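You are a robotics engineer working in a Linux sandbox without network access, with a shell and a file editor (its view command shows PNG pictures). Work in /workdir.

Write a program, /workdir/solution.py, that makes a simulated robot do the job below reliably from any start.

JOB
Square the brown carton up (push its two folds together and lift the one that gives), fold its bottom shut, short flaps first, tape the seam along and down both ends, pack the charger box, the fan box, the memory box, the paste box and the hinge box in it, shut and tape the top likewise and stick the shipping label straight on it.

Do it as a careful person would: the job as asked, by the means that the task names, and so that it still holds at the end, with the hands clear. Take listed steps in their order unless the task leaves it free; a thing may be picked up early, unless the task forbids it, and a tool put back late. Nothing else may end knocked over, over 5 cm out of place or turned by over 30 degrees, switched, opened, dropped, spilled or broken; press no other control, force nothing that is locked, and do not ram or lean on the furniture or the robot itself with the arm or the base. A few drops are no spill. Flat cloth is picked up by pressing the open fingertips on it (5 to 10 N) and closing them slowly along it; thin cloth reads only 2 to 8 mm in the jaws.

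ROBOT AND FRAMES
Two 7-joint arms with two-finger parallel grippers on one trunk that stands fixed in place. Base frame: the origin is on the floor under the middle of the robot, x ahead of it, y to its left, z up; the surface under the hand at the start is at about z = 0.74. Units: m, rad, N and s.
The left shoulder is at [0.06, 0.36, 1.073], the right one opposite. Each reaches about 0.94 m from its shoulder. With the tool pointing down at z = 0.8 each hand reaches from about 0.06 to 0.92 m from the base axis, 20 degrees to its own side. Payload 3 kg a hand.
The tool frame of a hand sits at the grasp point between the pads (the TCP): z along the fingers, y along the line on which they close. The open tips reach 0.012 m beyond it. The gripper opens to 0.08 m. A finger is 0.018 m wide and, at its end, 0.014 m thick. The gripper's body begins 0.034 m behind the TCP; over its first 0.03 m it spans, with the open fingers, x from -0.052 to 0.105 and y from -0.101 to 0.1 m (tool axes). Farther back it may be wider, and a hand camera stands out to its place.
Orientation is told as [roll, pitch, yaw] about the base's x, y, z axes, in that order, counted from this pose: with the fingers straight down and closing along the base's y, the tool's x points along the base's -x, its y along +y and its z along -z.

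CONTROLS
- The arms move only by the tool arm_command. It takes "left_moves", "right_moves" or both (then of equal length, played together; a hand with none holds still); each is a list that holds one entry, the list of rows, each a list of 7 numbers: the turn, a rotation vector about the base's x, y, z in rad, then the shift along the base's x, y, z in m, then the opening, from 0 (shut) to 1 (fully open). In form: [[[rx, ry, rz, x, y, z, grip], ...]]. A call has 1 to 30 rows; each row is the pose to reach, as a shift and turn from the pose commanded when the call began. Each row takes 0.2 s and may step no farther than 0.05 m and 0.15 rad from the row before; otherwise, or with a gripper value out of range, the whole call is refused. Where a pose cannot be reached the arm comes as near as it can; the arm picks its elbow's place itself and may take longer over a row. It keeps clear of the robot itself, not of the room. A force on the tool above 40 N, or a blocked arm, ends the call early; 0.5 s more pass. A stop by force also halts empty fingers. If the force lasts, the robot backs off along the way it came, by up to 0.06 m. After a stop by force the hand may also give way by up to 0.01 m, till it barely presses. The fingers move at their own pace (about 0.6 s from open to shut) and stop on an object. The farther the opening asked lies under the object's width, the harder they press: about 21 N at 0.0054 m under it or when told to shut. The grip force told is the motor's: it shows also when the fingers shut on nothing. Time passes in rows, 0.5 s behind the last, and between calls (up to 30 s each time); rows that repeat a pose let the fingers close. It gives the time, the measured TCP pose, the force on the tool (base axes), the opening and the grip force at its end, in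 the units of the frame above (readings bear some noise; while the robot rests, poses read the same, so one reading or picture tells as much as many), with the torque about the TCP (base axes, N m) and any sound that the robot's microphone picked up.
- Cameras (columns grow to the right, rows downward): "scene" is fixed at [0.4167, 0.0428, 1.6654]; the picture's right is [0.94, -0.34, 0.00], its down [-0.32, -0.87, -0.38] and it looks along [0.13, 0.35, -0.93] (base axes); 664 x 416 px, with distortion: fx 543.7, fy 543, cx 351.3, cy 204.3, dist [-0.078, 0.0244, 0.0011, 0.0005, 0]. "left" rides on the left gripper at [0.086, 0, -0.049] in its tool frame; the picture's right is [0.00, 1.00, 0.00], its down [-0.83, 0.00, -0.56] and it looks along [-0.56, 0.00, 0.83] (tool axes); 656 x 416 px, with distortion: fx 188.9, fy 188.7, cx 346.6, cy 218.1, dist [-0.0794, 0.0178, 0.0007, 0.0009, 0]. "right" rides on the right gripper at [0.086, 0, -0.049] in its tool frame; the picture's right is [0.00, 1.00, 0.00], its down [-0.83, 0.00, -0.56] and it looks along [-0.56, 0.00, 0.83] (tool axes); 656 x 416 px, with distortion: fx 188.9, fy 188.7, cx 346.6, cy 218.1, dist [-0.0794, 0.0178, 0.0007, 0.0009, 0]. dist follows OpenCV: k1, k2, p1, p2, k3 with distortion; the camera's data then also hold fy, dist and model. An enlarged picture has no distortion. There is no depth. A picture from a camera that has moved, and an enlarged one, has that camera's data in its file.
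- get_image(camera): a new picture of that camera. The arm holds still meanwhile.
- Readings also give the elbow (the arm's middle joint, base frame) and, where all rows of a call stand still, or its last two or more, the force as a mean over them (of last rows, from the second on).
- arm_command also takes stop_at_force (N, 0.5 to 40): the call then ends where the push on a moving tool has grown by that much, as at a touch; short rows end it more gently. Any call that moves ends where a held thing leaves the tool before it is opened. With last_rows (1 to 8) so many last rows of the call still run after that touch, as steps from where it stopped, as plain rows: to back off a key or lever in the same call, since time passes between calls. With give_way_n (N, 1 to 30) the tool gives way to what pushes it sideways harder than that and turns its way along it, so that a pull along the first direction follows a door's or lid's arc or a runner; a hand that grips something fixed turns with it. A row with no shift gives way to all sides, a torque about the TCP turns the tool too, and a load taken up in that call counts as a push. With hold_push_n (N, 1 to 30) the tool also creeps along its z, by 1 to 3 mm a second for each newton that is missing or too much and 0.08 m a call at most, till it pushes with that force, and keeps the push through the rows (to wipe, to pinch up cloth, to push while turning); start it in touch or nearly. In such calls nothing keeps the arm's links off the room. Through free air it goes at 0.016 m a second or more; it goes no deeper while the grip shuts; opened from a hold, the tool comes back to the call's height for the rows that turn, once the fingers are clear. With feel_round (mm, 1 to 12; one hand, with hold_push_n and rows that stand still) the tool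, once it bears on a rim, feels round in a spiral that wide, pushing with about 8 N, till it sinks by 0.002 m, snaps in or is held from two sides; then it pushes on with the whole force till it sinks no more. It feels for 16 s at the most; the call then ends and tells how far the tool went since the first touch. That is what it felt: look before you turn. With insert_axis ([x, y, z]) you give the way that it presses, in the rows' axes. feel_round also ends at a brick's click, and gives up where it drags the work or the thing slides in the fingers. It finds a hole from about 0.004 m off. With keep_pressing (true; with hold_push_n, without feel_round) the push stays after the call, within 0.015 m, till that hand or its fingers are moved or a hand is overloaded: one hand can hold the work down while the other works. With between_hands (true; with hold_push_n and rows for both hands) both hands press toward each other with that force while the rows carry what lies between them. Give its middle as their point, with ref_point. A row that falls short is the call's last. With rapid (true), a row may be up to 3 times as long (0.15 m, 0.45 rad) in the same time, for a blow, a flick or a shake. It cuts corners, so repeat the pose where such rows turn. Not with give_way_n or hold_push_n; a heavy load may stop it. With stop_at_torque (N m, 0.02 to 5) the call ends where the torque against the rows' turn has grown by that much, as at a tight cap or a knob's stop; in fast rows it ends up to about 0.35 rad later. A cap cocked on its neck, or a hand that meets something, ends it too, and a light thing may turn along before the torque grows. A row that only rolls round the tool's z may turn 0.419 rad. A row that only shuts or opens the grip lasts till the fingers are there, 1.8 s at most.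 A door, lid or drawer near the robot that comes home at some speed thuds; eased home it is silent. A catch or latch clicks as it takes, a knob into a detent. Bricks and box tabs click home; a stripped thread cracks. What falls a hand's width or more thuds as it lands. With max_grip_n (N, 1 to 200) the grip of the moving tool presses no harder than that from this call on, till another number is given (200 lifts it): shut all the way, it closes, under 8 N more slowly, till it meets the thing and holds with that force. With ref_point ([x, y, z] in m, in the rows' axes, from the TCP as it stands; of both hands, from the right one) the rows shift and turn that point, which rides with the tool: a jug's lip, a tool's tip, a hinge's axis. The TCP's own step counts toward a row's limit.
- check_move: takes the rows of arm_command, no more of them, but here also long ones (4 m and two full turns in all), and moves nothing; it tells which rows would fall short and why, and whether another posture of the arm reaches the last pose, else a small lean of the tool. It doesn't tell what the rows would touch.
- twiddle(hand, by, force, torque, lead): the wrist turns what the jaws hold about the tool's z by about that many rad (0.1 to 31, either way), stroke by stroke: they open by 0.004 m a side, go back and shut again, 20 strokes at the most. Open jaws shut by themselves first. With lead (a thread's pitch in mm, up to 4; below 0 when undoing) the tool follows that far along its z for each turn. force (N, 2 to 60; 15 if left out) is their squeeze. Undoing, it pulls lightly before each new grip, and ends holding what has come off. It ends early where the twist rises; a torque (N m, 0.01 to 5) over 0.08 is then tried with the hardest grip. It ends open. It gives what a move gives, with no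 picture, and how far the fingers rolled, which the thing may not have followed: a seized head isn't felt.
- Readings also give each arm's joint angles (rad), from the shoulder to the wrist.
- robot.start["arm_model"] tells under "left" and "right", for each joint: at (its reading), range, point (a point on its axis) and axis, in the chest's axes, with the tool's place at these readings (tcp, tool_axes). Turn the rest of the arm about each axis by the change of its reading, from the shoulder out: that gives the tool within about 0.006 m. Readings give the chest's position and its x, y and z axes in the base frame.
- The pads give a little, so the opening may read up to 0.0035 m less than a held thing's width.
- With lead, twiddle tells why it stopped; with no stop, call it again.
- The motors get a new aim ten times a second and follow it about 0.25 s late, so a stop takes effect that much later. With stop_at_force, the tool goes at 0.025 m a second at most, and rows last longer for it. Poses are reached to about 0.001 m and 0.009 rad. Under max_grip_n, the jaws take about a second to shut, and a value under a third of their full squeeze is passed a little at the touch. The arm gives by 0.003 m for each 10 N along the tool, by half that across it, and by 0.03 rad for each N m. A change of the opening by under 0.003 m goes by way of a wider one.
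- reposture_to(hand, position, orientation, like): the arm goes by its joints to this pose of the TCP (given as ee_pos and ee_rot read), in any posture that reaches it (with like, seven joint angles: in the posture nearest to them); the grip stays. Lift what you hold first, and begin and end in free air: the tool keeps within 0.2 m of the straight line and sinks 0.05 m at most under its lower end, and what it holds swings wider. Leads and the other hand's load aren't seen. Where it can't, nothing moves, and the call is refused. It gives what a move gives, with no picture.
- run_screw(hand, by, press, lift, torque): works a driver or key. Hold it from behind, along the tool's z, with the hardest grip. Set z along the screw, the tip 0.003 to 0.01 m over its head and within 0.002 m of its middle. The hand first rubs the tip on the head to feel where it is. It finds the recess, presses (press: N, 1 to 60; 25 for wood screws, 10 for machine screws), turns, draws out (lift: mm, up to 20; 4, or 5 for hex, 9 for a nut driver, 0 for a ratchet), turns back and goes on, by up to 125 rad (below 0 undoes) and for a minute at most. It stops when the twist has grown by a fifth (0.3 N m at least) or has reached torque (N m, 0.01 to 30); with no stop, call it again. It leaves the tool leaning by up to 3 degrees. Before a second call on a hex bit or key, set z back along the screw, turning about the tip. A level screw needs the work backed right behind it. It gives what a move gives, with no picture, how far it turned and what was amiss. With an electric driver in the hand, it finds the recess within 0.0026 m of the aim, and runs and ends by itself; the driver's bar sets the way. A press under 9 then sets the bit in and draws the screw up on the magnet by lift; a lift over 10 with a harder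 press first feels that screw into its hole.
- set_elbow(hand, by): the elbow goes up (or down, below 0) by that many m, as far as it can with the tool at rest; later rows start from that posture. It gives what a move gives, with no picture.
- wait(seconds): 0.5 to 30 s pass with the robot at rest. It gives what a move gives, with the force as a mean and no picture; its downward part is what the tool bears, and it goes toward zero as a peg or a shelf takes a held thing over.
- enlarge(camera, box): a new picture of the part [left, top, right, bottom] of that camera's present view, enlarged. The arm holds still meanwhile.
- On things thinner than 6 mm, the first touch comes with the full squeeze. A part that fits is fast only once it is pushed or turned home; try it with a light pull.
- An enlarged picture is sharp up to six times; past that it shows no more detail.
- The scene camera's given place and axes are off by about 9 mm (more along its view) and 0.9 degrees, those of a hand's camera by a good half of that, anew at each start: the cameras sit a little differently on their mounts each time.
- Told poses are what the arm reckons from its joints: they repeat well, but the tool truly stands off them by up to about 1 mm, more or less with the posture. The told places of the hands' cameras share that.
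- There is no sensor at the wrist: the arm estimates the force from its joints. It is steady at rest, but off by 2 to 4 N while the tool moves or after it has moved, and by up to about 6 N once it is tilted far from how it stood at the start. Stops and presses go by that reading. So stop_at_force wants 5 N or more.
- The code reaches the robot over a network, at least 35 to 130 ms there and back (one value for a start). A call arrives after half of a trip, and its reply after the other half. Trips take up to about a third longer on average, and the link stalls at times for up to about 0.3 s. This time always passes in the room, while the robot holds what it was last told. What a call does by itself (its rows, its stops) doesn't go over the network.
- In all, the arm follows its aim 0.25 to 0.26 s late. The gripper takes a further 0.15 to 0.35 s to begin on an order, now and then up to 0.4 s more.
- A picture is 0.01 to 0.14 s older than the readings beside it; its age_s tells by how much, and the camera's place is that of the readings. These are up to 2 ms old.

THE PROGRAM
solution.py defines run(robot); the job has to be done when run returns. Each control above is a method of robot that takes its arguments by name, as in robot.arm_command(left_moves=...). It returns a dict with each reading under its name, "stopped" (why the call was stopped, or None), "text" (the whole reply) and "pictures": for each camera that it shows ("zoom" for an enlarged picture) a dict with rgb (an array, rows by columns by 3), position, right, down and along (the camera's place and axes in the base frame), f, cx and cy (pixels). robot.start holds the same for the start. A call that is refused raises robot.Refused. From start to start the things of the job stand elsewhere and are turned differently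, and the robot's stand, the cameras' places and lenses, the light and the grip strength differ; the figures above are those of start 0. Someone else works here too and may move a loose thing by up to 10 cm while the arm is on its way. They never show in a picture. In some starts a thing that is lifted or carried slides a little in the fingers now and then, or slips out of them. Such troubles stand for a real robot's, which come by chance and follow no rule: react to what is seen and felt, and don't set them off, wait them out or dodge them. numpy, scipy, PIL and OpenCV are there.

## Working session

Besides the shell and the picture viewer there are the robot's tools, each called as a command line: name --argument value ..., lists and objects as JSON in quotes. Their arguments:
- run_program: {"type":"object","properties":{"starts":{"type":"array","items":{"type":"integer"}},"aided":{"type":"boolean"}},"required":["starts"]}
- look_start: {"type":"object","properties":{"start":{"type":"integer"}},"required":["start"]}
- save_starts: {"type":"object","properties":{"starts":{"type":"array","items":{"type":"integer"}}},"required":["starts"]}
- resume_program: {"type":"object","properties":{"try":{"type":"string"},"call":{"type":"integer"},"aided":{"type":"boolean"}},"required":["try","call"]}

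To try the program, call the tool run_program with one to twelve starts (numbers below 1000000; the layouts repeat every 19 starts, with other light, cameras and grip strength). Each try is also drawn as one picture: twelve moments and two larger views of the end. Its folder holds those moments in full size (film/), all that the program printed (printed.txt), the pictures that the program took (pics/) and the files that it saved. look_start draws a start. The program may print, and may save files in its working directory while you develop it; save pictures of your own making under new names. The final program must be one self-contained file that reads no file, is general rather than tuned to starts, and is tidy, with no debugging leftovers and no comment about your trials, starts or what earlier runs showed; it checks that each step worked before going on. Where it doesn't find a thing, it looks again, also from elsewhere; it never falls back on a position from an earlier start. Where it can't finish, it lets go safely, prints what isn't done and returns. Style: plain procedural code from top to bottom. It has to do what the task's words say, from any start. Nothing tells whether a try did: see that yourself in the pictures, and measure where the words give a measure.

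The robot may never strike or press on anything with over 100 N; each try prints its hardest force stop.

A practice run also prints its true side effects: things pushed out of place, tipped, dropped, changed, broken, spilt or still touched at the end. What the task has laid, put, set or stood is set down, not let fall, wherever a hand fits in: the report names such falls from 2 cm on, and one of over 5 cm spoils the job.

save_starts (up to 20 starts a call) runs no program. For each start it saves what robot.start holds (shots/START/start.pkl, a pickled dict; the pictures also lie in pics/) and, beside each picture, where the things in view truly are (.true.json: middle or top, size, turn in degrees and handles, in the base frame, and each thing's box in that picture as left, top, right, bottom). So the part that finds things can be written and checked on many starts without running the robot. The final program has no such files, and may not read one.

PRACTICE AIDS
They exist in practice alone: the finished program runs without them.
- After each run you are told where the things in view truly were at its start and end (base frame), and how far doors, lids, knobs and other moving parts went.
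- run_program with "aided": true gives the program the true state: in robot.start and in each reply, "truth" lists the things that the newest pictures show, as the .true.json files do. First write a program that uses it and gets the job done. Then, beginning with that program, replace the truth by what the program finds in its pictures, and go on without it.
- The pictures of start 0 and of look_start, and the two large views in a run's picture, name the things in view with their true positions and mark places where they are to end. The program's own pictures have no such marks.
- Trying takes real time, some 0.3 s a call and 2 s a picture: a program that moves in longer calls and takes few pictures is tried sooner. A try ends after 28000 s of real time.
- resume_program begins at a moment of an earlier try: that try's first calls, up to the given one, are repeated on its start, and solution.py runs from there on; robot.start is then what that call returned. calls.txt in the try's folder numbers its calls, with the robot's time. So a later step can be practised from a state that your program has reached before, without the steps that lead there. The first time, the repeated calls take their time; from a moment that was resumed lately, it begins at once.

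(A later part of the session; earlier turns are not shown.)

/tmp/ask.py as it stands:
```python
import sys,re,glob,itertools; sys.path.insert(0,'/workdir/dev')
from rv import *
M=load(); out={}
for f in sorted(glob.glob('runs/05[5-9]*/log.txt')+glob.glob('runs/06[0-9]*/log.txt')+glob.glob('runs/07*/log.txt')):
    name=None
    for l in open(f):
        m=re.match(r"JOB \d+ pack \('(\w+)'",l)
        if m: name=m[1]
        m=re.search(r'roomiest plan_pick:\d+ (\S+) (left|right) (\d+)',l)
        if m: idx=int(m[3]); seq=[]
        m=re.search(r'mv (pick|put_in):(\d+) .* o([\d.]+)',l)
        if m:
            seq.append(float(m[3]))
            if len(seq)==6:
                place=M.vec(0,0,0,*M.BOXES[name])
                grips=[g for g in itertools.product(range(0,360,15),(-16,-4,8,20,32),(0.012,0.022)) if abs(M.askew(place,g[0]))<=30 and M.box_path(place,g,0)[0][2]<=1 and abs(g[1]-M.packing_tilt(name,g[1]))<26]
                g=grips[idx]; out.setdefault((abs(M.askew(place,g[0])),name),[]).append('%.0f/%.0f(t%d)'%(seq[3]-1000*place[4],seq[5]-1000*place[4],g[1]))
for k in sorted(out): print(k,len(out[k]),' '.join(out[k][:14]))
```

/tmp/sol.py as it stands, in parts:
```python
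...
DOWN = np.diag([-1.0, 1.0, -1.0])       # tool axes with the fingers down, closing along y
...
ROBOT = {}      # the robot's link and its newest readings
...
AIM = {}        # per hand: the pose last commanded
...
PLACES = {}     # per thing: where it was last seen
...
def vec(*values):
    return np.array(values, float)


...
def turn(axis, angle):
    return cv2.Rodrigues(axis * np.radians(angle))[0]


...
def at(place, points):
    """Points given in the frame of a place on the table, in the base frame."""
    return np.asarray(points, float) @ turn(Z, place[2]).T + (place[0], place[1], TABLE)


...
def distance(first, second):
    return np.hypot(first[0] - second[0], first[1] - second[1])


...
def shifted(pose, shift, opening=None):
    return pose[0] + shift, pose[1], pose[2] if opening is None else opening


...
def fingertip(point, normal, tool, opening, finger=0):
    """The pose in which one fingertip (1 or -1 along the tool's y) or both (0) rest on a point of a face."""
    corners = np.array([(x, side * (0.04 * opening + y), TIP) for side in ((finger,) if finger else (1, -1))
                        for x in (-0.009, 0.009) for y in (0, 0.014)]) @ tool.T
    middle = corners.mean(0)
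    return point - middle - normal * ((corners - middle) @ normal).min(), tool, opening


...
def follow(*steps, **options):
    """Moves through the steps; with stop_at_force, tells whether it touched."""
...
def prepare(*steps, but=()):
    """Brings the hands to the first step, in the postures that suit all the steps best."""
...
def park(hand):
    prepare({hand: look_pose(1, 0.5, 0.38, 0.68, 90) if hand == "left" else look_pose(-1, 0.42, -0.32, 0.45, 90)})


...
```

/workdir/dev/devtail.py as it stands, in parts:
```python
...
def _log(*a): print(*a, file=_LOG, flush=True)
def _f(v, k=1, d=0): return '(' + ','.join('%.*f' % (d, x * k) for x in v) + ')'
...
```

View /tmp/m.png

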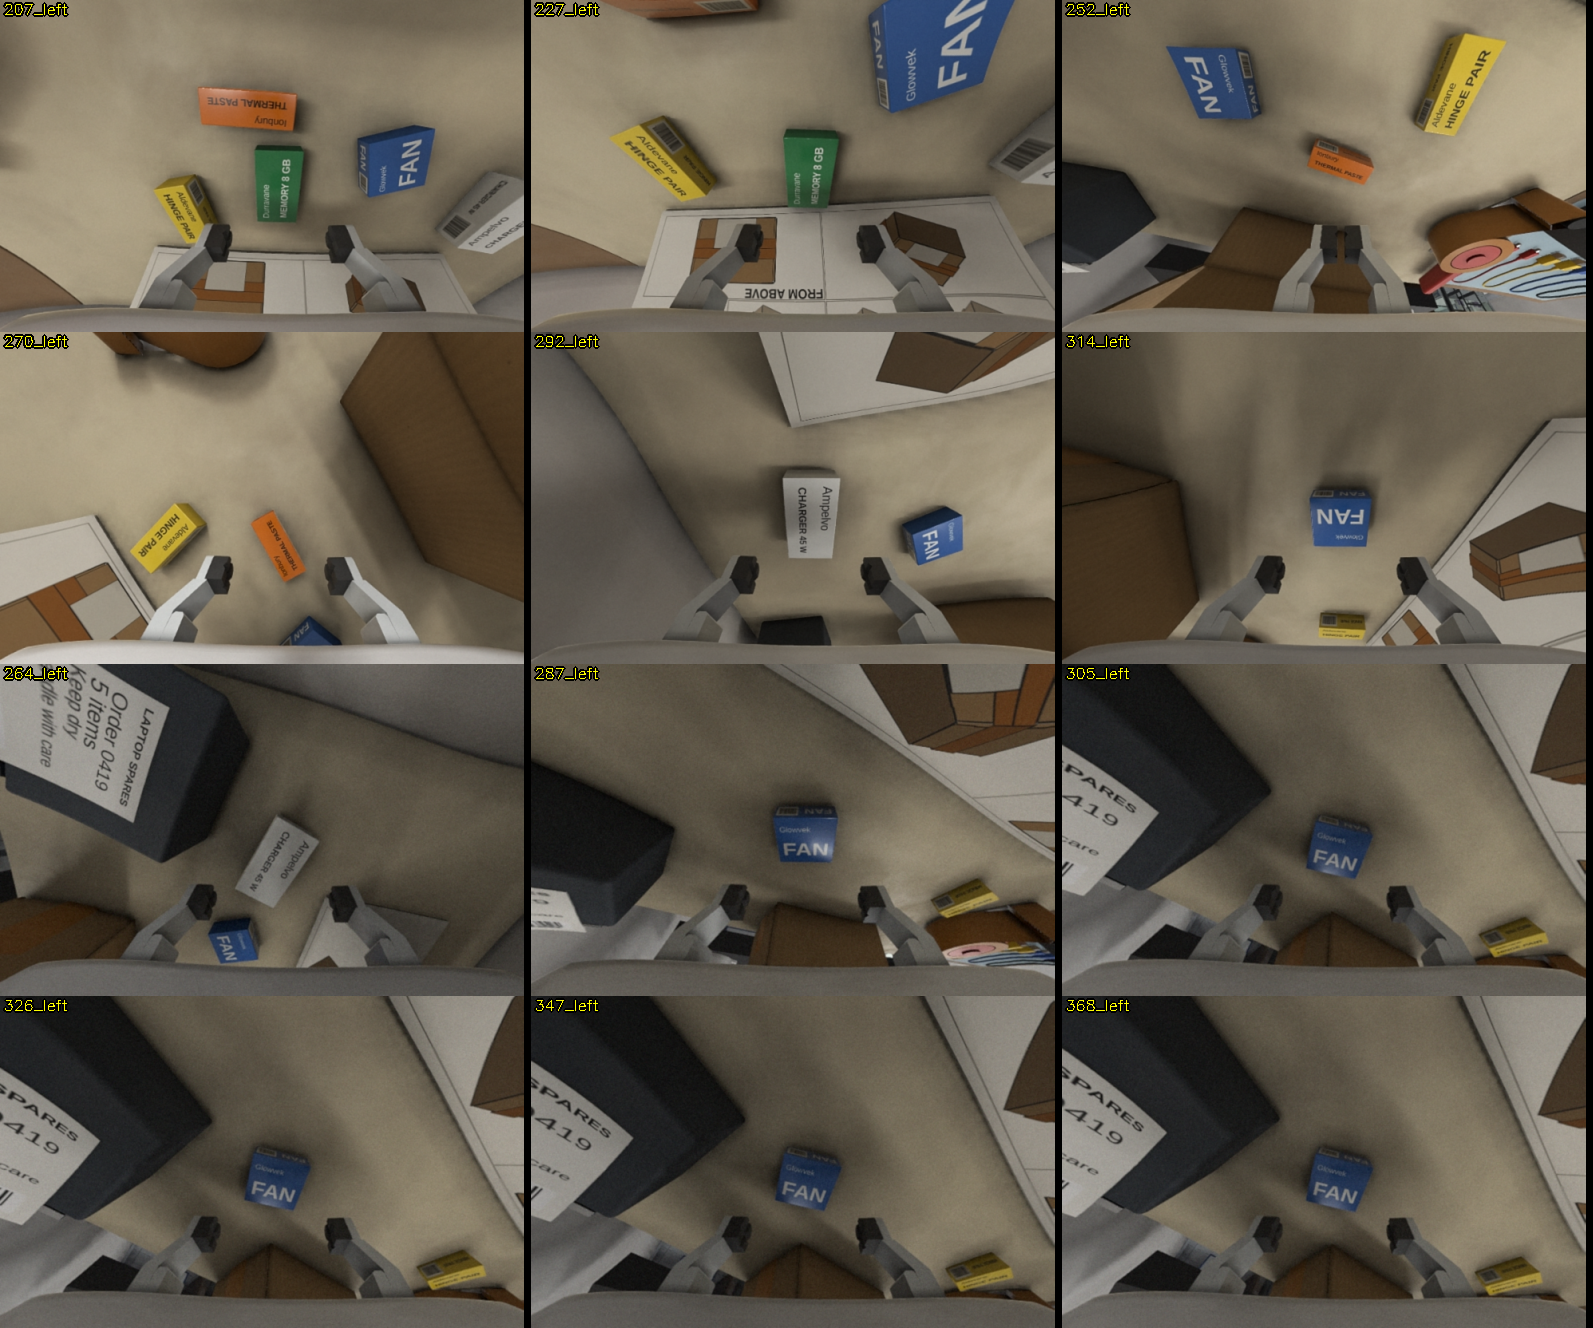

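```bash
cd /workdir; sed -i 's/    name=None/    name=None; seq=[0]*9/' /tmp/ask.py; python3 /tmp/ask.py; cat > dev/x_drag.py <<'E'

def drag_free(name, worth):
    hand = 'left'; A = PLACES[name].copy(); B = A + (.045, -.026, 0, 0, 0, 0); first = True
    for tag, tilt, speed, depth, opening, opt in (('base', 0, .04, .0025, 0, {}), ('open', 0, .04, .0025, .06, {}), ('stop', 0, .025, .0025, .06, {'stop_at_force': 12}), ('tilt', 12, .04, .0025, .06, {}), ('light', 0, .04, .0015, .06, {})):
        for k in range(6):
            place = PLACES[name]; goal = max((A, B), key=lambda g: distance(g, place))
            tool = turn(Z, 220) @ turn(Y, tilt) @ DOWN; t = fingertip(at(place, place[3:] * (0, 0, 1)), Z, tool, opening); way = vec(*(goal - place)[:2], 0)
            if first: park('right'); prepare({hand: shifted(t, .22 * Z)}, {hand: t}, but=[name]); first = False
            follow({hand: shifted(t, .01 * Z), 'speed': .1})
            try:
                if opt: follow({hand: shifted(t, -depth * Z), 'speed': .012})
                r = follow({hand: shifted(t, -depth * Z), 'speed': .012}, {hand: shifted(t, way - depth * Z), 'speed': speed}, **opt)
            except Trouble as e: r = str(e)[:20] + str(e)[70:80]
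            o, F = ROBOT['left_opening'], ROBOT['left_force']; hp = [(k, v) for k, v in ROBOT.items() if 'hardest' in k]
            follow({hand: shifted(AIM[hand], .05 * Z)}); ROBOT['link'].get_image(camera='left')
            T = _D['truth'][name + ' box']; PLACES[name] = vec(*T['centre'][:2], *place[2:])
            _log('EXP', tag, k, r, 'o%.1f' % (1000 * o), _f(F), 'moved %.0f of %.0f' % (1000 * distance(place, PLACES[name]), 1000 * distance(place, goal)), hp)
    raise _Stop
E
python3 dev/build.py resume=062_start81:5 last=5 extra=dev/x_drag.py
```

```text
(0.0, 'charger') 10 -0/-0(t8) -0/-0(t8) -0/-0(t8) -0/-0(t8) -0/-0(t8) -0/-0(t8) -0/-0(t8) -0/-0(t32) -0/-0(t8) -0/-0(t32)
(0.0, 'fan') 20 -1/-1(t8) -1/-1(t8) -1/-1(t8) -1/-1(t8) -1/-1(t8) -1/-1(t8) -1/-1(t8) -1/-1(t8) -1/-1(t8) -1/-1(t8) -1/-1(t8) -1/-1(t8) -1/-1(t8) -1/-1(t32)
(0.0, 'hinge') 17 -0/-0(t8) -1/-1(t8) -1/-1(t-4) -1/-1(t8) -1/-1(t-4) -1/-1(t8) -1/-1(t8) -1/-1(t8) -0/-0(t8) -0/-0(t32) -1/-1(t8) -1/-1(t8) -1/-1(t8) -1/-1(t8)
(0.0, 'memory') 12 -2/-2(t8) -2/-2(t8) -2/-2(t8) -2/-2(t8) -2/-2(t8) -1/-1(t8) -1/-1(t8) -2/-2(t-4) -2/-2(t8) -2/-2(t8) -1/-1(t8) -2/-2(t8)
(0.0, 'paste') 13 -1/-1(t8) -1/-1(t8) -1/-1(t8) -2/-2(t8) -1/-1(t-4) -1/-1(t8) -1/-1(t8) -1/-1(t-4) -1/-1(t8) -1/-1(t8) -1/-1(t8) -1/-1(t8) -1/-1(t8)
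(15.0, 'charger') 4 -0/-0(t32) 5/4(t8) -0/-0(t8) -0/-0(t32)
(15.0, 'hinge') 1 -1/-1(t-4)
(15.0, 'memory') 4 2/2(t8) -2/-2(t8) -2/-2(t-4) -2/-2(t-4)
(15.0, 'paste') 1 -3/-3(t8)
(30.0, 'charger') 6 -0/-0(t32) -0/-0(t20) -0/-0(t20) 1/1(t20) -0/-0(t20) 2/1(t20)
(30.0, 'hinge') 2 -0/-0(t32) -1/-1(t20)
(30.0, 'memory') 5 -1/-1(t-4) -1/-1(t20) -2/-2(t-4) -2/-2(t-4) -1/-1(t32)
(30.0, 'paste') 6 -1/-1(t32) -2/-2(t20) -1/-1(t20) -1/-1(t20) -1/-1(t8) -1/-2(t32)
resume /workdir/runs/062_start81 call 229 t 569.0 ['228 569.0 s arm_command', '229 569.2 s get_image', '230 572.6 s reposture_to']
1871 lines
```

resume_program --try "062_start81" --call 229 --aided true

```text
start 81: the program ran to its end; ended at 745 s after 135 calls; force stops 11, the hardest at 40 N; side effects: none; picture: runs/069_start81/film.png
truly, at the start (base frame, m): brown carton middle [0.365, 0.233, 0.742], turned -77.0 degrees; charger box middle [0.582, 0.419, 0.755], turned 109.0 degrees; brown carton inside top [0.326, 0.224, 0.818], turned -77.0 degrees; fan box middle [0.623, 0.301, 0.751], turned 170.0 degrees; memory box middle [0.551, 0.234, 0.749], turned -85.0 degrees; paste box middle [0.651, 0.159, 0.752], turned 90.0 degrees; hinge box middle [0.64, 0.059, 0.752], turned 50.0 degrees; shipping label middle [0.411, 0.455, 0.815], turned -92.0 degrees; label feeder middle [0.437, 0.454, 0.777], turned -92.0 degrees; brown carton back top flap middle [0.479, 0.105, 0.751], turned to 0.0 degrees (shut 90.0, open 0.0); brown carton right top flap middle [0.483, 0.07, 0.744], turned to -0.0 degrees (shut 90.0, open 0.0); brown carton back wall middle [0.398, 0.086, 0.751], turned to 178.0 degrees (shut 90.0, open 0.0); brown carton right wall middle [0.405, 0.052, 0.744],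 turned to 2.0 degrees (shut 90.0, open 0.0); brown carton left top flap middle [0.435, 0.284, 0.748], turned to 0.0 degrees (shut 90.0, open 0.0); red tape gun middle [0.452, -0.111, 0.769], turned 10.0 degrees; brown carton left wall middle [0.357, 0.267, 0.748], turned to 2.0 degrees (shut 90.0, open 0.0)
truly, at the end (base frame, m): brown carton middle [0.269, 0.161, 0.787], turned 95.0 degrees; charger box middle [0.582, 0.419, 0.755], turned 109.0 degrees; brown carton inside top [0.346, 0.168, 0.748], turned 95.0 degrees; fan box middle [0.623, 0.301, 0.751], turned 170.0 degrees; memory box middle [0.594, 0.209, 0.749], turned -87.0 degrees; paste box middle [0.651, 0.159, 0.752], turned 90.0 degrees; hinge box middle [0.64, 0.059, 0.752], turned 50.0 degrees; shipping label middle [0.411, 0.455, 0.815], turned -92.0 degrees; brown carton back top flap middle [0.445, 0.179, 0.863], turned to -37.2 degrees (shut 90.0, open 0.0); brown carton back wall middle [0.422, 0.177, 0.787], turned to 90.9 degrees (shut 90.0, open 0.0); carton leaflet middle [0.809, 0.157, 0.873], turned -90.0 degrees; brown carton back bottom flap middle [0.384, 0.174, 0.742], turned to 90.1 degrees (shut 90.0, open 0.0); brown carton right bottom flap middle [0.34, 0.243, 0.746], turned to 89.9 degrees (shut 90.0, open 0.0); brown carton right wall middle [0.336, 0.281, 0.787], turned to 89.1 degrees (shut 90.0, open 0.0); brown carton left wall middle [0.356, 0.058, 0.787], turned to 89.1 degrees (shut 90.0, open 0.0); brown carton right top flap middle [0.333, 0.309, 0.855], turned to -47.7 degrees (shut 90.0, open 0.0)
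truly, parts that move: brown carton back top flap turns from 90 (shut) to 0 (open) degrees: 0 at the start, -42.6 to 0 on the way, -37.2 at the end; brown carton right top flap turns from 90 (shut) to 0 (open) degrees: -0 at the start, -48.1 to -0 on the way, -47.7 at the end; brown carton back wall turns from 90 (shut) to 0 (open) degrees: 178 at the start, 90.9 to 178 on the way, 90.9 at the end; brown carton right wall turns from 90 (shut) to 0 (open) degrees: 2 at the start, 2 to 89.1 on the way, 89.1 at the end; brown carton left top flap turns from 90 (shut) to 0 (open) degrees: 0 at the start, -47.8 to 0 on the way, -47.8 at the end; brown carton left wall turns from 90 (shut) to 0 (open) degrees: 2 at the start, 2 to 89.1 on the way, 89.1 at the end; brown carton front top flap turns from 90 (shut) to 0 (open) degrees: -42.5 at the start, -42.5 to -42.5 on the way, -42.5 at the end; brown carton right bottom flap turns from 90 (shut) to 0 (open) degrees: 89.9 at the start, 89.9 to 89.9 on the way, 89.9 at the end
```

```bash
cd /workdir; grep -A12 -E "CRASH" runs/069_start81/log.txt; grep EXP runs/069_start81/log.txt | cut -c1-150
```

```text
EXP base 0 False o0.0 (-2,4,8) moved 45 of 52 []
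EXP base 1 False o0.0 (4,-1,4) moved 36 of 45 []
EXP base 2 stopped in row 10 (lat 40 N (t o13.9 (-0,1,4) moved 8 of 42 []
EXP base 3 stopped in row 8 (let 40 N (th o0.0 (1,1,1) moved 2 of 34 []
EXP base 4 stopped in row 11 (lat 40 N (t o0.1 (-2,-0,2) moved 18 of 32 []
EXP base 5 False o0.0 (2,-0,6) moved 37 of 38 []
EXP open 0 False o4.2 (-3,3,8) moved 48 of 51 []
EXP open 1 False o3.6 (5,0,6) moved 48 of 49 []
EXP open 2 stopped in row 13 (lat 40 N (t o4.1 (0,2,2) moved 30 of 51 []
EXP open 3 False o3.9 (2,-1,6) moved 30 of 31 []
EXP open 4 stopped in row 11 (lat 40 N (t o4.1 (2,1,0) moved 19 of 51 []
EXP open 5 stopped in row 11 (lat 40 N (t o4.1 (0,-1,1) moved 16 of 32 []
EXP stop 0 False o4.1 (1,-2,5) moved 33 of 36 []
EXP stop 1 True o4.1 (1,-1,1) moved 17 of 49 []
EXP stop 2 True o4.1 (1,1,0) moved 1 of 33 []
EXP stop 3 True o4.1 (-1,1,0) moved 13 of 32 []
EXP stop 4 False o3.9 (0,-1,6) moved 31 of 33 []
EXP stop 5 True o4.1 (-0,-1,2) moved 17 of 51 []
EXP tilt 0 False o4.1 (-1,4,7) moved 31 of 34 []
EXP tilt 1 False o3.8 (4,-1,6) moved 49 of 49 []
EXP tilt 2 False o4.1 (-2,1,7) moved 50 of 51 []
EXP tilt 3 False o3.9 (2,-1,7) moved 48 of 50 []
EXP tilt 4 False o4.1 (-2,2,6) moved 48 of 50 []
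EXP tilt 5 False o3.8 (3,0,6) moved 49 of 50 []
EXP light 0 stopped in row 12 (lat 40 N (t o4.1 (-0,2,4) moved 33 of 51 []
EXP light 1 False o4.2 (1,-1,4) moved 21 of 34 []
EXP light 2 False o3.8 (-1,1,5) moved 34 of 39 []
EXP light 3 False o4.2 (1,-2,5) moved 20 of 48 []
EXP light 4 False o4.1 (1,-3,4) moved 15 of 28 []
EXP light 5 False o3.8 (-3,4,7) moved 37 of 39 []
```

```bash
cd /workdir/dev; grep -n "holds(" sol/*.py | cut -c1-170; cat sol/50_carton.py
```

```text
sol/30_motion.py:17:def holds(hand, width):
sol/55_tape.py:41:        require(holds(hand, GUN_HANDLE), "the gun does not stay in the fingers")
sol/55_tape.py:52:    require(holds(hand, GUN_HANDLE), "the gun slipped out of the fingers")
sol/55_tape.py:67:    require(holds(taker, GUN_HANDLE), "the second hand misses the gun's handle")
sol/55_tape.py:231:        if holds("right", GUN_HANDLE):
sol/60_pack.py:104:    require(holds(hand, place[4]), f"the jaws do not close on the {name} box")
sol/60_pack.py:125:    require(holds(hand, PLACES[name][4]), f"the {name} box slipped out of the fingers")


# ---------------------------------------------------------------- setting the carton up

def fold_pose(side, camera, point, lean, rise=0, dip=0):
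    """A hand whose fingertips' edge pushes on a fold at a point, its camera outward (1) or inward (-1).

    Rise turns the hand from upright to level, and dip lifts its wrist from there.
    """
    tool = turn(Y, rise) @ turn(X, -side * lean) @ axes(-Z, camera * side * Y)
    tool = turn(np.cross(Z, tool[:, 2]), dip) @ tool
    return point - tool @ (-0.009 * camera, 0, TIP), tool, 0.05


def squaring_steps(place, cameras, fine=True):
    """The steps that push the folds together, lift one, open the carton, stand it up and leave it."""
    def lying(gap, height, opened=2, speed=0.2):
        left = vec(FOLD_GRIP, sum(INNER) / 2 + gap, CARD + height)
        right = left + vec(0, -INNER[0] - INNER[1] * cos(opened) - 2 * gap, INNER[1] * sin(opened))
        leans = {side: (3 if gap > 0 and camera > 0 else 9) - side for side, camera in cameras.items()}
        return placed(place, both(lambda side: fold_pose(
            side, cameras[side], left if side > 0 else right, leans[side], 20 * (height > 0.01)), speed=speed))[0]

    def held(x, y, yaw, height, opened, tilt, lean, rise, dip):
        span = np.hypot(INNER[0] + INNER[1] * cos(opened), INNER[1] * sin(opened))
        half = span / 2 - np.interp(opened, (24, 90, 130), (0.004, 0.002, 0))
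        frame = turn(Y, rise) @ turn(X, -tilt)
        return placed((x, y, yaw), both(lambda side: fold_pose(
            side, cameras[side], height * Z + frame @ (FOLD_GRIP, side * half, 0), lean, rise, dip)))[0]

    x, y, _ = standing_spot(place)
    keys = np.array([(*moved(place, 0.0065 * Y), 0.034, 24, 9.7, 9, 0, 0),
                     (max(place[0], 0.41), y - 0.02, 0, 0.14, 30, 9, 18, 0, 0),
                     (max(x, 0.39), y - 0.03, 0, 0.21, 75, -5, 62, 0, 0), (x, y - 0.02, 0, 0.2, 80, -5, 64, 90, 0),
                     (x, y, 0, 0.126, 138, -12, 66, 90, 15), (x, y, 0, 0.123, 120, -12, 66, 90, 15),
                     (x, y, 0, 0.123, 68, -12, 66, 90, 20), (x, y, 0, 0.2, 55, -12, 66, 85, 20),
                     (x, y, 0, 0.36, 55, -12, 40, 30, 0)])
    sweeps = [[held(*key) for key in np.linspace(first, last, count if fine else 4)[1:]]
              for first, last, count in zip(keys, keys[1:], (13, 21, 26, 21, 11, 21, 3, 5))]
    squeeze = [lying(0.008, 0.17), lying(0.008, 0.08), lying(0.008, 0.005, speed=0.1), lying(0.008, 0, speed=0.004),
               lying(-0.004, 0, speed=0.015), *[lying(-0.004, 0, opened) for opened in (3, 4, 5, 6, 8, 10, 12, 15, 18, 21, 24)]]
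    return squeeze, sum(sweeps[:4], []), sum(sweeps[4:], [])


def standing_spot(flat):
    return spot(np.clip(flat[0] - spot(0.01, 0)[0], 0.07, 0.11), -0.06)


def plan_squaring():
    """Where the flat carton and the hands have most room, and which way each hand's camera is to face."""
    places = [spot(*place) for place in itertools.product((0.05, 0.08, 0.11), np.arange(-0.1, 0.03, 0.02), (0, -12))]
    costs = np.array([8 * lack(room_around(place, FLAT), 0.02) + 10 * distance(place, spot(0.08, -0.04))
                      + 0.04 * abs(place[2]) for place in places])
    blocks, strain = obstacles("flat"), {}
    for camera in (1, -1):
        trials = [squaring_steps(place, {1: camera, -1: camera}, fine=False) for place in places]
        for hand, side in SIDE.items():
            paths = [[step[hand] for step in squeeze[:3] + swing + leave] for squeeze, swing, leave in trials]
            strain[side, camera] = postures(hand, paths, blocks)[0].min(1) + [
                8 * lack(hand_room(path, blocks)[0].min(), 0.018) for path in paths]
    best = np.argmin(costs + sum(np.minimum(strain[side, 1], strain[side, -1]) for side in (1, -1)))
    return places[best], {side: min((1, -1), key=lambda camera: strain[side, camera][best]) for side in (1, -1)}


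def draw_flat(goal):
    """Draws the flat carton over the table with two fingertips; tells whether it came to the goal."""
    def pressing(place, height, speed):
        step = {"left": fingertip(vec(0.04, 0.085, height), Z, turn(X, -15) @ turn(Y, 15) @ DOWN, 0),
                "right": fingertip(vec(-0.03, -0.09, height + 0.002), Z, turn(X, 3) @ turn(Z, 35) @ DOWN, 0)}
        return placed(place, dict(step, speed=speed))[0]

    for _ in range(TRIES):
        place = PLACES["flat"]
        prepare(pressing(place, 0.16, 0.2), pressing(place, 0.01, 0.2), pressing(goal, 0.01, 0.2), pressing(goal, 0.15, 0.2))
        if not locate("flat", [take_view(hand) for hand in SIDE]):
            find("flat")
        if distance(place, PLACES["flat"]) < 0.015:
            break
    place = PLACES["flat"]
    between = place + (goal - place) * (0.8, 0.5, 0.4)
    follow(pressing(place, 0.02, 0.12), pressing(place, 0.0055, 0.015), pressing(between, 0.0055, 0.06),
           pressing(goal, 0.0055, 0.06), pressing(goal, 0.15, 0.2))
    PLACES["flat"] = goal
    find("flat")
    return distance(goal, PLACES["flat"]) < 0.015 and abs(PLACES["flat"][2] - goal[2]) < 5


def stand_up(cameras):
    """Pushes the folds together, lifts the one that gives, and stands the opened carton bottom up."""
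    squeeze, swing, leave = squaring_steps(PLACES["flat"], cameras)
    prepare(*squeeze, *swing, *leave, but=["flat"])
    follow(*squeeze)
    if not 3 < push("right", Y) < 25:
        follow(*squeeze[::-1])
        return
    PLACES["bottom"] = vec(*standing_spot(PLACES.pop("flat"))[:2], 40, 0, 0, 0, 0, 0)
    follow(*swing)
    call("wait", seconds=10)
    follow(*leave)


def square_up():
    if "flat" in PLACES:
        goal, cameras = plan_squaring()
        for _ in range(TRIES + 1):
            if "flat" in PLACES and draw_flat(goal):
                stand_up(cameras)
    require("bottom" in PLACES, "the carton does not open")
    find("bottom")
    require(abs(PLACES["bottom"][3]) < 20, "the carton does not stand square")


# ---------------------------------------------------------------- moving the standing carton

def best_place(places, stages):
    """The place where the carton has room and the arms can best do its stages of steps; the first is preferred."""
    costs = np.array([20 * lack(room_around(place, INNER), 0.03) + 15 * distance(place, places[0])
                      + 0.03 * abs(place[2] - places[0][2]) for place in places])
    for trials in zip(*map(stages, places)):
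        costs += effort(trials, *HINGE) / 2
    return places[costs.argmin()]


def work_spot(end):
    """Where to fold and tape an end of the carton."""
    def stages(place):
        taping = placed(place, *tape)
        return [placed(place, *short[:2], *short[5::3]), placed(place, *long[1::8]), placed(place, *carry),
                [{**taping[0], **gun_lift("right", WORK_HOLD, PLACES["gun"], 0)[-1]}, *taping]]

    short, long = (steps(end, 38 * (end == "top"))[0] for steps in (short_flap_steps, long_flap_steps))
    tape, carry = sum(tape_steps(end), []), pinch_steps(end, -30) if end == "top" else clasp_approach()
    places = itertools.product((0.14, 0.115, 0.16, 0.18, 0.2), (-0.06, -0.1, -0.025), (0, 12, 18, 24))
    return best_place([spot(*place) for place in places], stages)


def pinch_steps(end, angle):
    """Steps that take two flaps between the fingers: the bottom's long ones, or the top's short ones at that angle."""
    def long(side, lift):
        return vec(side * 0.07, side * HALF["long"], HINGE[end]["long"] + 0.058 + lift), turn(Y, side * 12) @ DOWN, 0.5

    def short(side, angle, opening, lift=0):
        point = vec(side * (HALF["short"] - 0.062 * sin(angle)), 0, HINGE[end]["short"] + 0.062 * cos(angle) + lift)
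        return point, axes(-vec(side * sin(22), 0, cos(22)), side * Y), opening

    if end == "bottom":
        return [both(long, 0.09), both(long, 0)]
    return [both(short, min(angle, -12), 0.7, 0.11), both(short, min(angle, -12), 0.7), both(short, -22, 0.3)]


def move_carton(end, goal):
    """Carries the carton by two flaps to the goal, unless it stands there; gives the last views of it."""
    def gripping(place, lift, opening):
        return placed(place, {hand: shifted(steps[-1][hand], lift * Z, opening) for hand in SIDE})[0]

    for _ in range(TRIES + 1):
        views = find(end)
        place = PLACES[end]
        if distance(place, goal) < 0.016 and abs(place[2] - goal[2]) < 6:
            return views
        steps = pinch_steps(end, place[4:6].mean())
        shares = (1 - cos(np.linspace(0, 180, 10 + int(abs(goal[2] - place[2]) / 5)))) / 2
        take = placed(place, *steps) + [gripping(place, 0, 0)] * 3
        carry = [gripping(place[:3] + share * (goal - place[:3]), 0.005, 0) for share in shares] + [gripping(goal, 0, 0)] * 2
        leave = [gripping(goal, 0, 0.5)] * 3 + placed(goal, *pinch_steps(end, (place[4:6].mean() - 22) / 2)[-2::-1])
        prepare(*take, *carry, *leave, but=[end])
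        follow(*take)
        if all(0.001 < ROBOT[hand + "_opening"] < 0.008 for hand in SIDE):
            follow(*carry, *leave)
            PLACES[end] = vec(*goal, *place[3:])
        else:
            follow(*take[::-1])
    raise Trouble("the carton does not come to its place")


def clasp_step(height, angle, lean, gap, speed=0.2):
    """Both hands with their open fingertips that far from the long walls of the carton, which is turned by angle."""
    return both(lambda side: fingertip(vec(0, side * (HALF["long"] + CARD / 2 + gap), height), side * Y,
                                       turn(Y, angle) @ axes(-vec(0, side * cos(lean), sin(lean)), -Z), 1), speed=speed)


def clasp_approach(lean=20):
    return [clasp_step(CLASP_HEIGHT + lift, 0, slope, gap)
            for lift, slope, gap in ((0.14, 55, 0.04), (0.08, 28 + lean / 2, 0.03), (0.02, lean, 0.02), (0, lean, 0.01))]


def turn_over(goal):
    """Takes the carton between both hands by its long walls and sets it down on its bottom."""
    def clasping(place, *arguments):
        return placed(place, clasp_step(*arguments))[0]

    place, squeeze = PLACES["bottom"][:3], -0.004
    middle = vec(place[0], spot(0, -0.115)[1], 0)
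    quarters, leans = (0.25, 0.5, 0.75, 1), vec(20, 30, 40)
    lean = leans[np.argmin(effort([placed(place, *clasp_approach(lean)) for lean in leans], "bottom") + leans / 15)]
    take = placed(place, *clasp_approach(lean)) + [clasping(place, CLASP_HEIGHT, 0, lean, squeeze, 0.015)]
    swing = [clasping(place, CLASP_HEIGHT + 0.05, 0, 16, squeeze),
             *[clasping(place + k * (middle - place), 0.15 + 0.05 * k, 0, 16 - 16 * k * k, squeeze) for k in quarters],
             *[clasping(middle, 0.2, 180 * k, 0, squeeze) for k in quarters],
             *[clasping(middle + k * (goal - middle), 0.2 - 0.13 * k, 180, -28 * k, squeeze) for k in quarters],
             clasping(goal, 0.06, 180, -28, squeeze, 0.015), clasping(goal, 0.06, 180, -28, 0.008, 0.02),
             clasping(goal, 0.1, 180, -34, 0.025), clasping(goal, 0.26, 180, -60, 0.05)]
    prepare(*take, *swing, but=["bottom"])
    follow(*take)
    if push("left", -Y) + push("right", Y) < 6:
        follow(*take[::-1])
    else:
        follow(*swing)
        PLACES["top"] = vec(*goal, -PLACES.pop("bottom")[3], 0, 0, 0, 0)


# ---------------------------------------------------------------- flaps

def flap_pose(side, end, kind, angle, face, radius, lean, opening, lift=0, out=0):
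    """A hand whose fingertip lies on a flap's outer face (1) or inner face (-1), at a radius from its hinge."""
    outward = side * (X if kind == "short" else Y)
    tool = axes(-sin(lean) * outward - cos(lean) * Z, side * Y)
    normal = face * (cos(angle) * outward + sin(angle) * Z)
    point = ((HALF[kind] + out - radius * sin(angle)) * outward + (HINGE[end][kind] + lift + radius * cos(angle)) * Z
             + CARD / 2 * normal)
    return fingertip(point, normal, tool, opening, np.sign(-outward @ tool[:, 1]) if kind == "short" else 0)


def short_flap_steps(end, spread):
    def pose(side, angle, lift=0, out=0):
        return flap_pose(side, end, "short", angle, 1, np.interp(angle, (60, 130), (0.047, 0.035)),
                         np.interp(angle, (-20, 30, 90, 150), (8, 20, 20, 14)), np.clip(0.7 + angle / 60, 0, 1), lift, out)

    out = 0.01 + FLAP * sin(spread)
    fold = [both(pose, angle) for angle in np.linspace(-20, 151, 16)]
    return ([both(pose, -20, 0.09, out), both(pose, -20, -0.01, out), *fold],
            [both(pose, 125), both(pose, 90), both(pose, 80, 0.1)])


def long_flap_steps(end, spread):
    def pose(side, angle, lift=0, out=0):
        return flap_pose(side, end, "long", angle, 1, np.interp(angle, (45, 75), (0.06, 0.038)),
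                         np.interp(angle, (-20, 0, 60), (15, 25, 45)), 0.4, lift, out)

    out = 0.005 + FLAP * sin(spread)
    fold = [both(pose, angle) for angle in (*range(-20, 91, 5), 94, 98)]
    return ([both(pose, -20, 0.09, out), both(pose, -20, -0.02, out), *fold],
            [both(pose, 90), both(pose, 70), both(pose, 45), both(pose, 20, 0.08)])


def spread_steps(kind, angle):
    def pose(side, angle, lift=0):
        lean = np.interp(angle, (-80, -25), (0 if kind == "short" else 12, 24))
        return flap_pose(side, "top", kind, angle, -1, np.interp(angle, (-70, -30), (0.059, 0.065)), lean, 0.5, lift)

    bend = [both(pose, now) for now in np.linspace(angle + 12, SPREAD[kind], 9)]
    return [both(pose, angle + 12, 0.09), *bend], [both(pose, -60), both(pose, -40, 0.01), both(pose, -40, 0.1)]


def flaps_show(views, end, kind, angle):
    """How much of a flap of that kind shows at that angle, from 0 to 1."""
    place = PLACES[end].copy()
    place[FLAPS[kind]] = angle
    parts = shape(end, place)
    walls = np.vstack(parts[:4])
    behind = [walls, *parts[FLAPS["long"]]] if kind == "short" else [walls]
    return max(shows(views, end, [flap], behind) for flap in parts[FLAPS[kind]])


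def fold_short_flaps(end):
    """Folds the short flaps far in and holds them till their creases keep them level."""
    move_carton(end, work_spot(end))
    for _ in range(TRIES):
        fold, leave = short_flap_steps(end, max(-PLACES[end][FLAPS["short"]].min(), 0))
        push_flaps(end, fold, 22, leave)
        PLACES[end][FLAPS["short"]] = 90
        if flaps_show(find(end), end, "short", 0) < 0.45:
            return
    PLACES[end][FLAPS["short"]] = 0
    raise Trouble("the short flaps do not stay down")


def fold_shut(end):
    """Folds the short flaps, then the long ones, which stay leaning in till they are taped."""
    if PLACES[end][FLAPS["short"]].min() < AJAR:
        fold_short_flaps(end)
    else:
        find(end)
    fold, leave = long_flap_steps(end, max(-PLACES[end][FLAPS["long"]].min(), 0))
    require(push_flaps(end, fold, 10, leave) < 0.004, "the long flaps do not shut")
    PLACES[end][FLAPS["long"]] = AJAR


def push_flaps(end, bend, seconds, leave):
    """Bends two flaps, holds them and leaves; tells how far above the first step of leaving the hands were held."""
    bend, leave = placed(PLACES[end], *bend), placed(PLACES[end], *leave)
    prepare(*bend, *leave)
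    follow(*bend)
    call("wait", seconds=seconds)
    gap = max(pose_now(hand)[0][2] - leave[0][hand][0][2] for hand in SIDE)
    follow(*leave)
    return gap


def spread_flaps(kind):
    bend, leave = spread_steps(kind, PLACES["top"][FLAPS[kind]].max())
    push_flaps("top", bend, 1, leave)
    PLACES["top"][FLAPS[kind]] = SPREAD[kind] / 2


def open_for_packing():
    """Stands the carton on its taped bottom, crosswise, with its flaps spread out of the hands' way."""
    places = list(itertools.product((0.085, 0.1, 0.12), (-0.03, -0.055, -0.08, -0.01)))
    pinch, (long, short) = pinch_steps("top", -22), (spread_steps(kind, 0)[0][::3] for kind in ("long", "short"))
    goal = best_place([spot(*place) for place in places], lambda place: [
        placed(place, clasp_step(0.06, 180, -28, 0.01)), placed(place, *long), placed(place, *pinch)])
    for _ in range(TRIES):
        if "bottom" in PLACES:
            find("bottom")
            turn_over(goal)
    require("top" in PLACES, "the carton cannot be held")
    find("top")
    if PLACES["top"][FLAPS["long"]].max() > -30:
        spread_flaps("long")
    PLACES["packing"] = best_place([spot(*place, 90) for place in places], lambda place: [placed(place, *pinch, *short)])
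    move_carton("top", PLACES["packing"])
    spread_flaps("short")
```

```bash
cd /workdir/dev; cat sol/55_tape.py
```

```text
# ---------------------------------------------------------------- the tape gun

# The grip and the tool's axes in the gun's frame: for work, with the hand turned round, and from the side plate's side.
# The handle's end lies against the hand, so the gun cannot droop.
WORK_HOLD = vec(-0.04, -0.017, 0.003), turn(Y, -19) @ DOWN
TURNED_HOLD = vec(-0.085, -0.017, 0.003), turn(Y, -22) @ turn(Z, 180) @ DOWN
PLATE_HOLD = vec(-0.085, -0.017, -0.003), turn(X, 180) @ TURNED_HOLD[1]


def gun_grip(hand, hold, place, height, opening, speed=0.2):
    """A hand that high over its hold on the gun that lies at a place."""
    (point, tool), (middle, lying) = hold, gun_frame(*place[3:])
    return placed(place, {hand: (middle + lying @ point + height * Z, lying @ tool, opening), "speed": speed})[0]


def gun_lift(hand, hold, place, opening):
    return [gun_grip(hand, hold, place, height, opening, speed) for height, speed in ((0.02, 0.04), (0.12, 0.1), (0.26, 0.2))]


def gun_opening(hold):
    """The opening that leaves the handle play on both sides."""
    return (np.abs(hold[1][:, 1]) @ (0.018, GUN_HANDLE, 0.02) + 0.026) / 0.08


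def take_gun(hand, hold):
    opening = gun_opening(hold)
    descent = gun_lift(hand, hold, PLACES["gun"], opening)[::-1]
    prepare(*descent, but=["gun"])
    follow(dict(descent[1], speed=0.2))
    place = look_closely("gun", hand)
    follow(gun_grip(hand, hold, place, 0.03, opening, 0.1))
    follow(gun_grip(hand, hold, place, 0, opening, 0.025), stop_at_force=12)
    set_grip(0, hand)
    require(ROBOT[hand + "_opening"] > GUN_HANDLE / 2, "the jaws miss the gun's handle")
    LIFTED.setdefault("gun", place)
    lift = gun_lift(hand, hold, place, 0)
    for steps in (lift[:1], lift[1:]):
        follow(*steps)
        require(holds(hand, GUN_HANDLE), "the gun does not stay in the fingers")


def lay_gun(hand, hold):
    """Lays the gun where it was first taken from."""
    place = LIFTED["gun"]
    descent = [gun_grip(hand, hold, place, height, 0, speed)
               for height, speed in ((0.26, 0.15), (0.045, 0.15), (0.02, 0.025), (0.002, 0.012), (-0.018, 0.005))]
    prepare(*descent[:3], but=["gun"])
    follow(descent[1])
    follow(*descent[2:], stop_at_force=8)
    require(holds(hand, GUN_HANDLE), "the gun slipped out of the fingers")
    set_grip(0.6, hand)
    PLACES["gun"] = LIFTED.pop("gun")
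    follow(*gun_lift(hand, hold, place, 0.6))


def pass_gun(giver, taker):
    """Passes the gun, nose down, from a hand on the side of its plate to the other hand."""
    def holding(hand, back, opening):
        (point, tool), hanging = PLATE_HOLD if hand == giver else WORK_HOLD, axes(SIDE[taker] * Y, -Z)
        return {hand: (vec(0.48, 0, 1.2) + hanging @ (point - back * tool[:, 2]), hanging @ tool, opening), "speed": 0.05}

    prepare({**holding(giver, 0, 0), **holding(taker, 0.14, 0.8)}, holding(taker, 0, 0.8), holding(giver, 0.14, 0.8))
    follow(holding(taker, 0, 0.8), stop_at_force=12)
    set_grip(0, taker)
    require(holds(taker, GUN_HANDLE), "the second hand misses the gun's handle")
    set_grip(0.8, giver)
    follow(holding(giver, 0.14, 0.8))
    park(giver)


def tip_gun():
    """Takes a gun that stands on edge by its reel and tips it over onto its plate."""
    def tipping(tool, angle, back, opening):
        rolled = turn(X, -side * angle)
        return placed(place, {"left": (edge + rolled @ (top - edge + back * Z), rolled @ tool, opening)})[0]["left"]

    place = PLACES["gun"]
    side, tape = np.sign(sin(place[3])), gun_parts(*place[3:])[0]
    top, edge = vec(*tape.mean(0)[:2], tape[:, 2].max() - 0.018), side * GUN_WIDTH / 2 * Y
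    keys = [*[(0, back, 1) for back in np.linspace(0.21, 0, 8)], *[(angle, 0, 0.65) for angle in (0, 0, 0, 17, 34, 50)],
            *[(50, back, 1) for back in (0, 0, 0, 0.04)], (30, 0.08, 1), (10, 0.14, 1), (0, 0.21, 1)]
    ways = list(itertools.product((0, 180), (0, -20, 20)))
    paths = [[tipping(turn(Z, yaw) @ turn(Y, tilt) @ DOWN, *key) for key in keys] for yaw, tilt in ways]
    _, hand, best = roomiest(paths, [abs(tilt) / 10 for _, tilt in ways], "gun", *BOXES)
    require(hand, "no hand reaches the gun")
    steps = [{hand: pose, "speed": 0.05} for pose in paths[best]]
    park(OTHER[hand])
    prepare(*steps, but=["gun"])
    follow(*steps)


def return_gun():
    """Lays a gun that fell back in its place, right side up; where room is short, the jaws take it askew."""
    for _ in range(TRIES):
        require(locate("gun", sum((look(*pose) for pose in LOOKS), [])), "the gun is not to be seen")
        if abs(cos(PLACES["gun"][3])) > 0.5:
            break
        tip_gun()
    ways = [(hold, (hold[0], turn(Z, yaw) @ turn(X, roll) @ hold[1]), (hold is TURNED_HOLD) + (abs(yaw) + abs(roll)) / 10)
            for hold in ([WORK_HOLD, TURNED_HOLD] if cos(PLACES["gun"][3]) > 0 else [PLATE_HOLD])
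            for yaw, roll in itertools.product((0, -12, 12, -25, 25), repeat=2)]
    paths = [[gun_grip("left", askew_hold, PLACES["gun"], height, gun_opening(askew_hold))["left"]
              for height in np.linspace(0.26, 0.005, 12)] for _, askew_hold, _ in ways]
    _, hand, best = roomiest(paths, [cost for *_, cost in ways], "gun", *BOXES)
    require(hand, "no hand reaches the gun")
    hold, askew_hold, _ = ways[best]
    park(OTHER[hand])
    take_gun(hand, askew_hold)
    if hold is PLATE_HOLD:
        pass_gun(hand, OTHER[hand])
        hand, hold = OTHER[hand], WORK_HOLD
    lay_gun(hand, hold)


# ---------------------------------------------------------------- taping

def seam_end(end, side):
    """The far (1) or near (-1) end of the seam."""
    return vec(side * (INNER[0] / 2 + CARD), 0, HINGE[end]["long"] + CARD / 2)


def rolling(point, normal, lean, force, speed=0.04, slide=0):
    """A step that presses the roller on a point of a face, with the handle raised by lean toward the robot.

    Slide is how far the gun sits forward in the jaws; give is how far the arm yields to the force.
    """
    (grip, tool), gun = WORK_HOLD, axes(-Y, vec(cos(lean), 0, -sin(lean)))
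    arm = gun @ (grip - GUN_ROLLER - slide * X)
    lever = np.cross(Y, arm)
    give = force * (0.0004 * normal + 0.03 * lever * (lever @ normal))
    return {"right": (point + ROLLER * normal - give + arm, gun @ tool, 0), "speed": speed, "give": give}


def dab_steps(end, side, depth, force):
    """Steps that roll along an end wall to a depth and press there briefly."""
    return [rolling(seam_end(end, side) - depth * Z, side * X, DAB_LEAN[side], press, speed)
            for press, speed in ((2, 0.03), (force, 0.2), (force, 0.2), (2, 0.2))]


def tape_steps(end, slide=0):
    """Steps that hold the flaps shut, go to the far wall, over its edge, along the seam and away from the near wall.

    The roller passes the edges without pressing, lest it catch.
    """
    far, near, backward = seam_end(end, 1), seam_end(end, -1), turn(Z, 180) @ DOWN

    def holding(x, lean, opening):
        return [{"left": fingertip(vec(x, 0, far[2] + height), Z, turn(Y, -lean) @ backward, opening), "speed": speed}
                for height, speed in ((0.06, 0.2), (0.012, 0.08), (-0.005, 0.012))]

    def aside(x, y, height):
        return {"left": (vec(x, y, far[2] + height), turn(Y, 130 * y - 5) @ backward, 0.55)}

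    approach = [aside(-0.04, 0.06, 0.14), *holding(-0.085, 20, 0.55), rolling(far + (0.035, 0, 0.06), X, 90, 0, 0.2),
                rolling(far + (0.015, 0, -DABS[0]), X, 90, 0, 0.2)]
    over = [rolling(far + (0.008, 0, 0.012), Z, 90, 0), rolling(far + (-0.012, 0, 0.012), Z, 88, 0)]
    along = [rolling(far - 0.012 * X, Z, 88, 9, 0.015, slide), rolling(far - 0.05 * X, Z, 88, 11, 0.04, slide),
             {"left": shifted(approach[3]["left"], vec(-0.005, 0.02, 0.025))}, aside(-0.06, 0.12, 0.07), aside(0, 0.2, 0.09),
             *[rolling(far - (0.05 + 0.167 * k) * X, Z, 88 - 52 * k, 11 - 2 * k, 0.05, slide) for k in np.arange(1, 7) / 6],
             aside(0.06, 0.2, 0.09), *holding(0.07, -10, 0.75),
             rolling(near + (-0.005, 0, 0.004), -X, 32, 0, 0.04, slide), rolling(near + (-0.005, 0, -DABS[1]), -X, 28, 0, 0.04, slide)]
    away = [rolling(near + (-0.015, 0, -DABS[0]), -X, 36, 0), rolling(near + (-0.015, 0, 0.08), -X, 45, 0, 0.12)]
    return approach, over, along, away


def stick_on_wall(end, side, shift):
    """Presses the tape on an end wall at each depth, ever harder till it is heard to run."""
    place = moved(PLACES[end], shift)
    for depth, force in itertools.product(DABS[::side], (7, 10, 13, 17)):
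        if (end, side, depth) not in TAPED:
            heard("rip")
            follow(*placed(place, *dab_steps(end, side, depth - shift[2], force)))
            if heard("rip"):
                TAPED.add((end, side, depth))
    require(any((end, side, depth) in TAPED for depth in DABS), "the tape does not take on an end wall")


def feel_slide(end):
    """Presses the roller on the seam; tells from the arm's yielding how far the gun sits forward in the jaws."""
    slide, (grip, hold) = 0, WORK_HOLD
    for _ in range(TRIES + 1):
        (step,) = placed(PLACES[end], tape_steps(end, slide)[2][0])
        follow(step)
        position, tool = pose_now("right")
        lag = position - AIM["right"][0] + (tool - AIM["right"][1]) @ hold.T @ (GUN_ROLLER - grip)
        slide += lag[2] - step["give"][2]
        if lag[2] > step["give"][2] / 2:
            return slide
    raise Trouble("the roller does not meet the seam")


def run_tape(end):
    """Lays one strip up the far wall, along the seam and down the near wall, and breaks it off."""
    place = PLACES[end]
    approach, over, _, away = tape_steps(end)
    follow(*placed(place, *approach))
    stick_on_wall(end, 1, 0 * X)
    follow(*placed(place, *over))
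    slide = feel_slide(end)
    along = placed(place, *tape_steps(end, slide)[2])
    for stretch, steps in (("start", along[:2]), ("rest", along[2:])):
        require(ROBOT["right_opening"] < GUN_HANDLE + 0.0015, "the gun has turned in the jaws")
        follow(*steps)
        require(heard("rip") or (end, stretch) in TAPED, "the tape does not run along the seam")
        TAPED.add((end, stretch))
    stick_on_wall(end, -1, -slide * turn(Y, DAB_LEAN[-1])[:, 0])
    follow(*placed(place, *away))


def tape_shut(end):
    if "gun" in LIFTED:
        return_gun()
    if not locate("gun", find(end)):
        find("gun")
    place = PLACES[end]
    steps = placed(place, *sum(tape_steps(end), []))
    prepare(steps[0])
    take_gun("right", WORK_HOLD)
    home = dict(gun_lift("right", WORK_HOLD, LIFTED["gun"], 0)[-1], speed=0.15)
    try:
        if (end, -1, DABS[0]) not in TAPED:
            prepare({**steps[0], "right": AIM["right"]}, *steps, home, but=["gun"])
            run_tape(end)
    finally:
        outward = turn(Z, place[2])[:, 0] * np.sign(AIM["right"][0][0] - place[0])
        rise = max(TABLE + HINGE[end]["long"] + 0.24 - AIM["right"][0][2], 0)
        follow({"right": shifted(AIM["right"], rise * (Z + 0.2 * outward)), "speed": 0.08},
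               {"left": shifted(AIM["left"], 0.08 * Z)}, {"left": shifted(AIM["left"], vec(0, 0.12, 0.15))})
        if holds("right", GUN_HANDLE):
            follow(home)
            lay_gun("right", WORK_HOLD)
    PLACES[end] = vec(*place[:4], 90, 90, 90, 90)
    require(flaps_show(find(end), end, "long", AJAR) < 0.5, "the tape does not hold the flaps")
```

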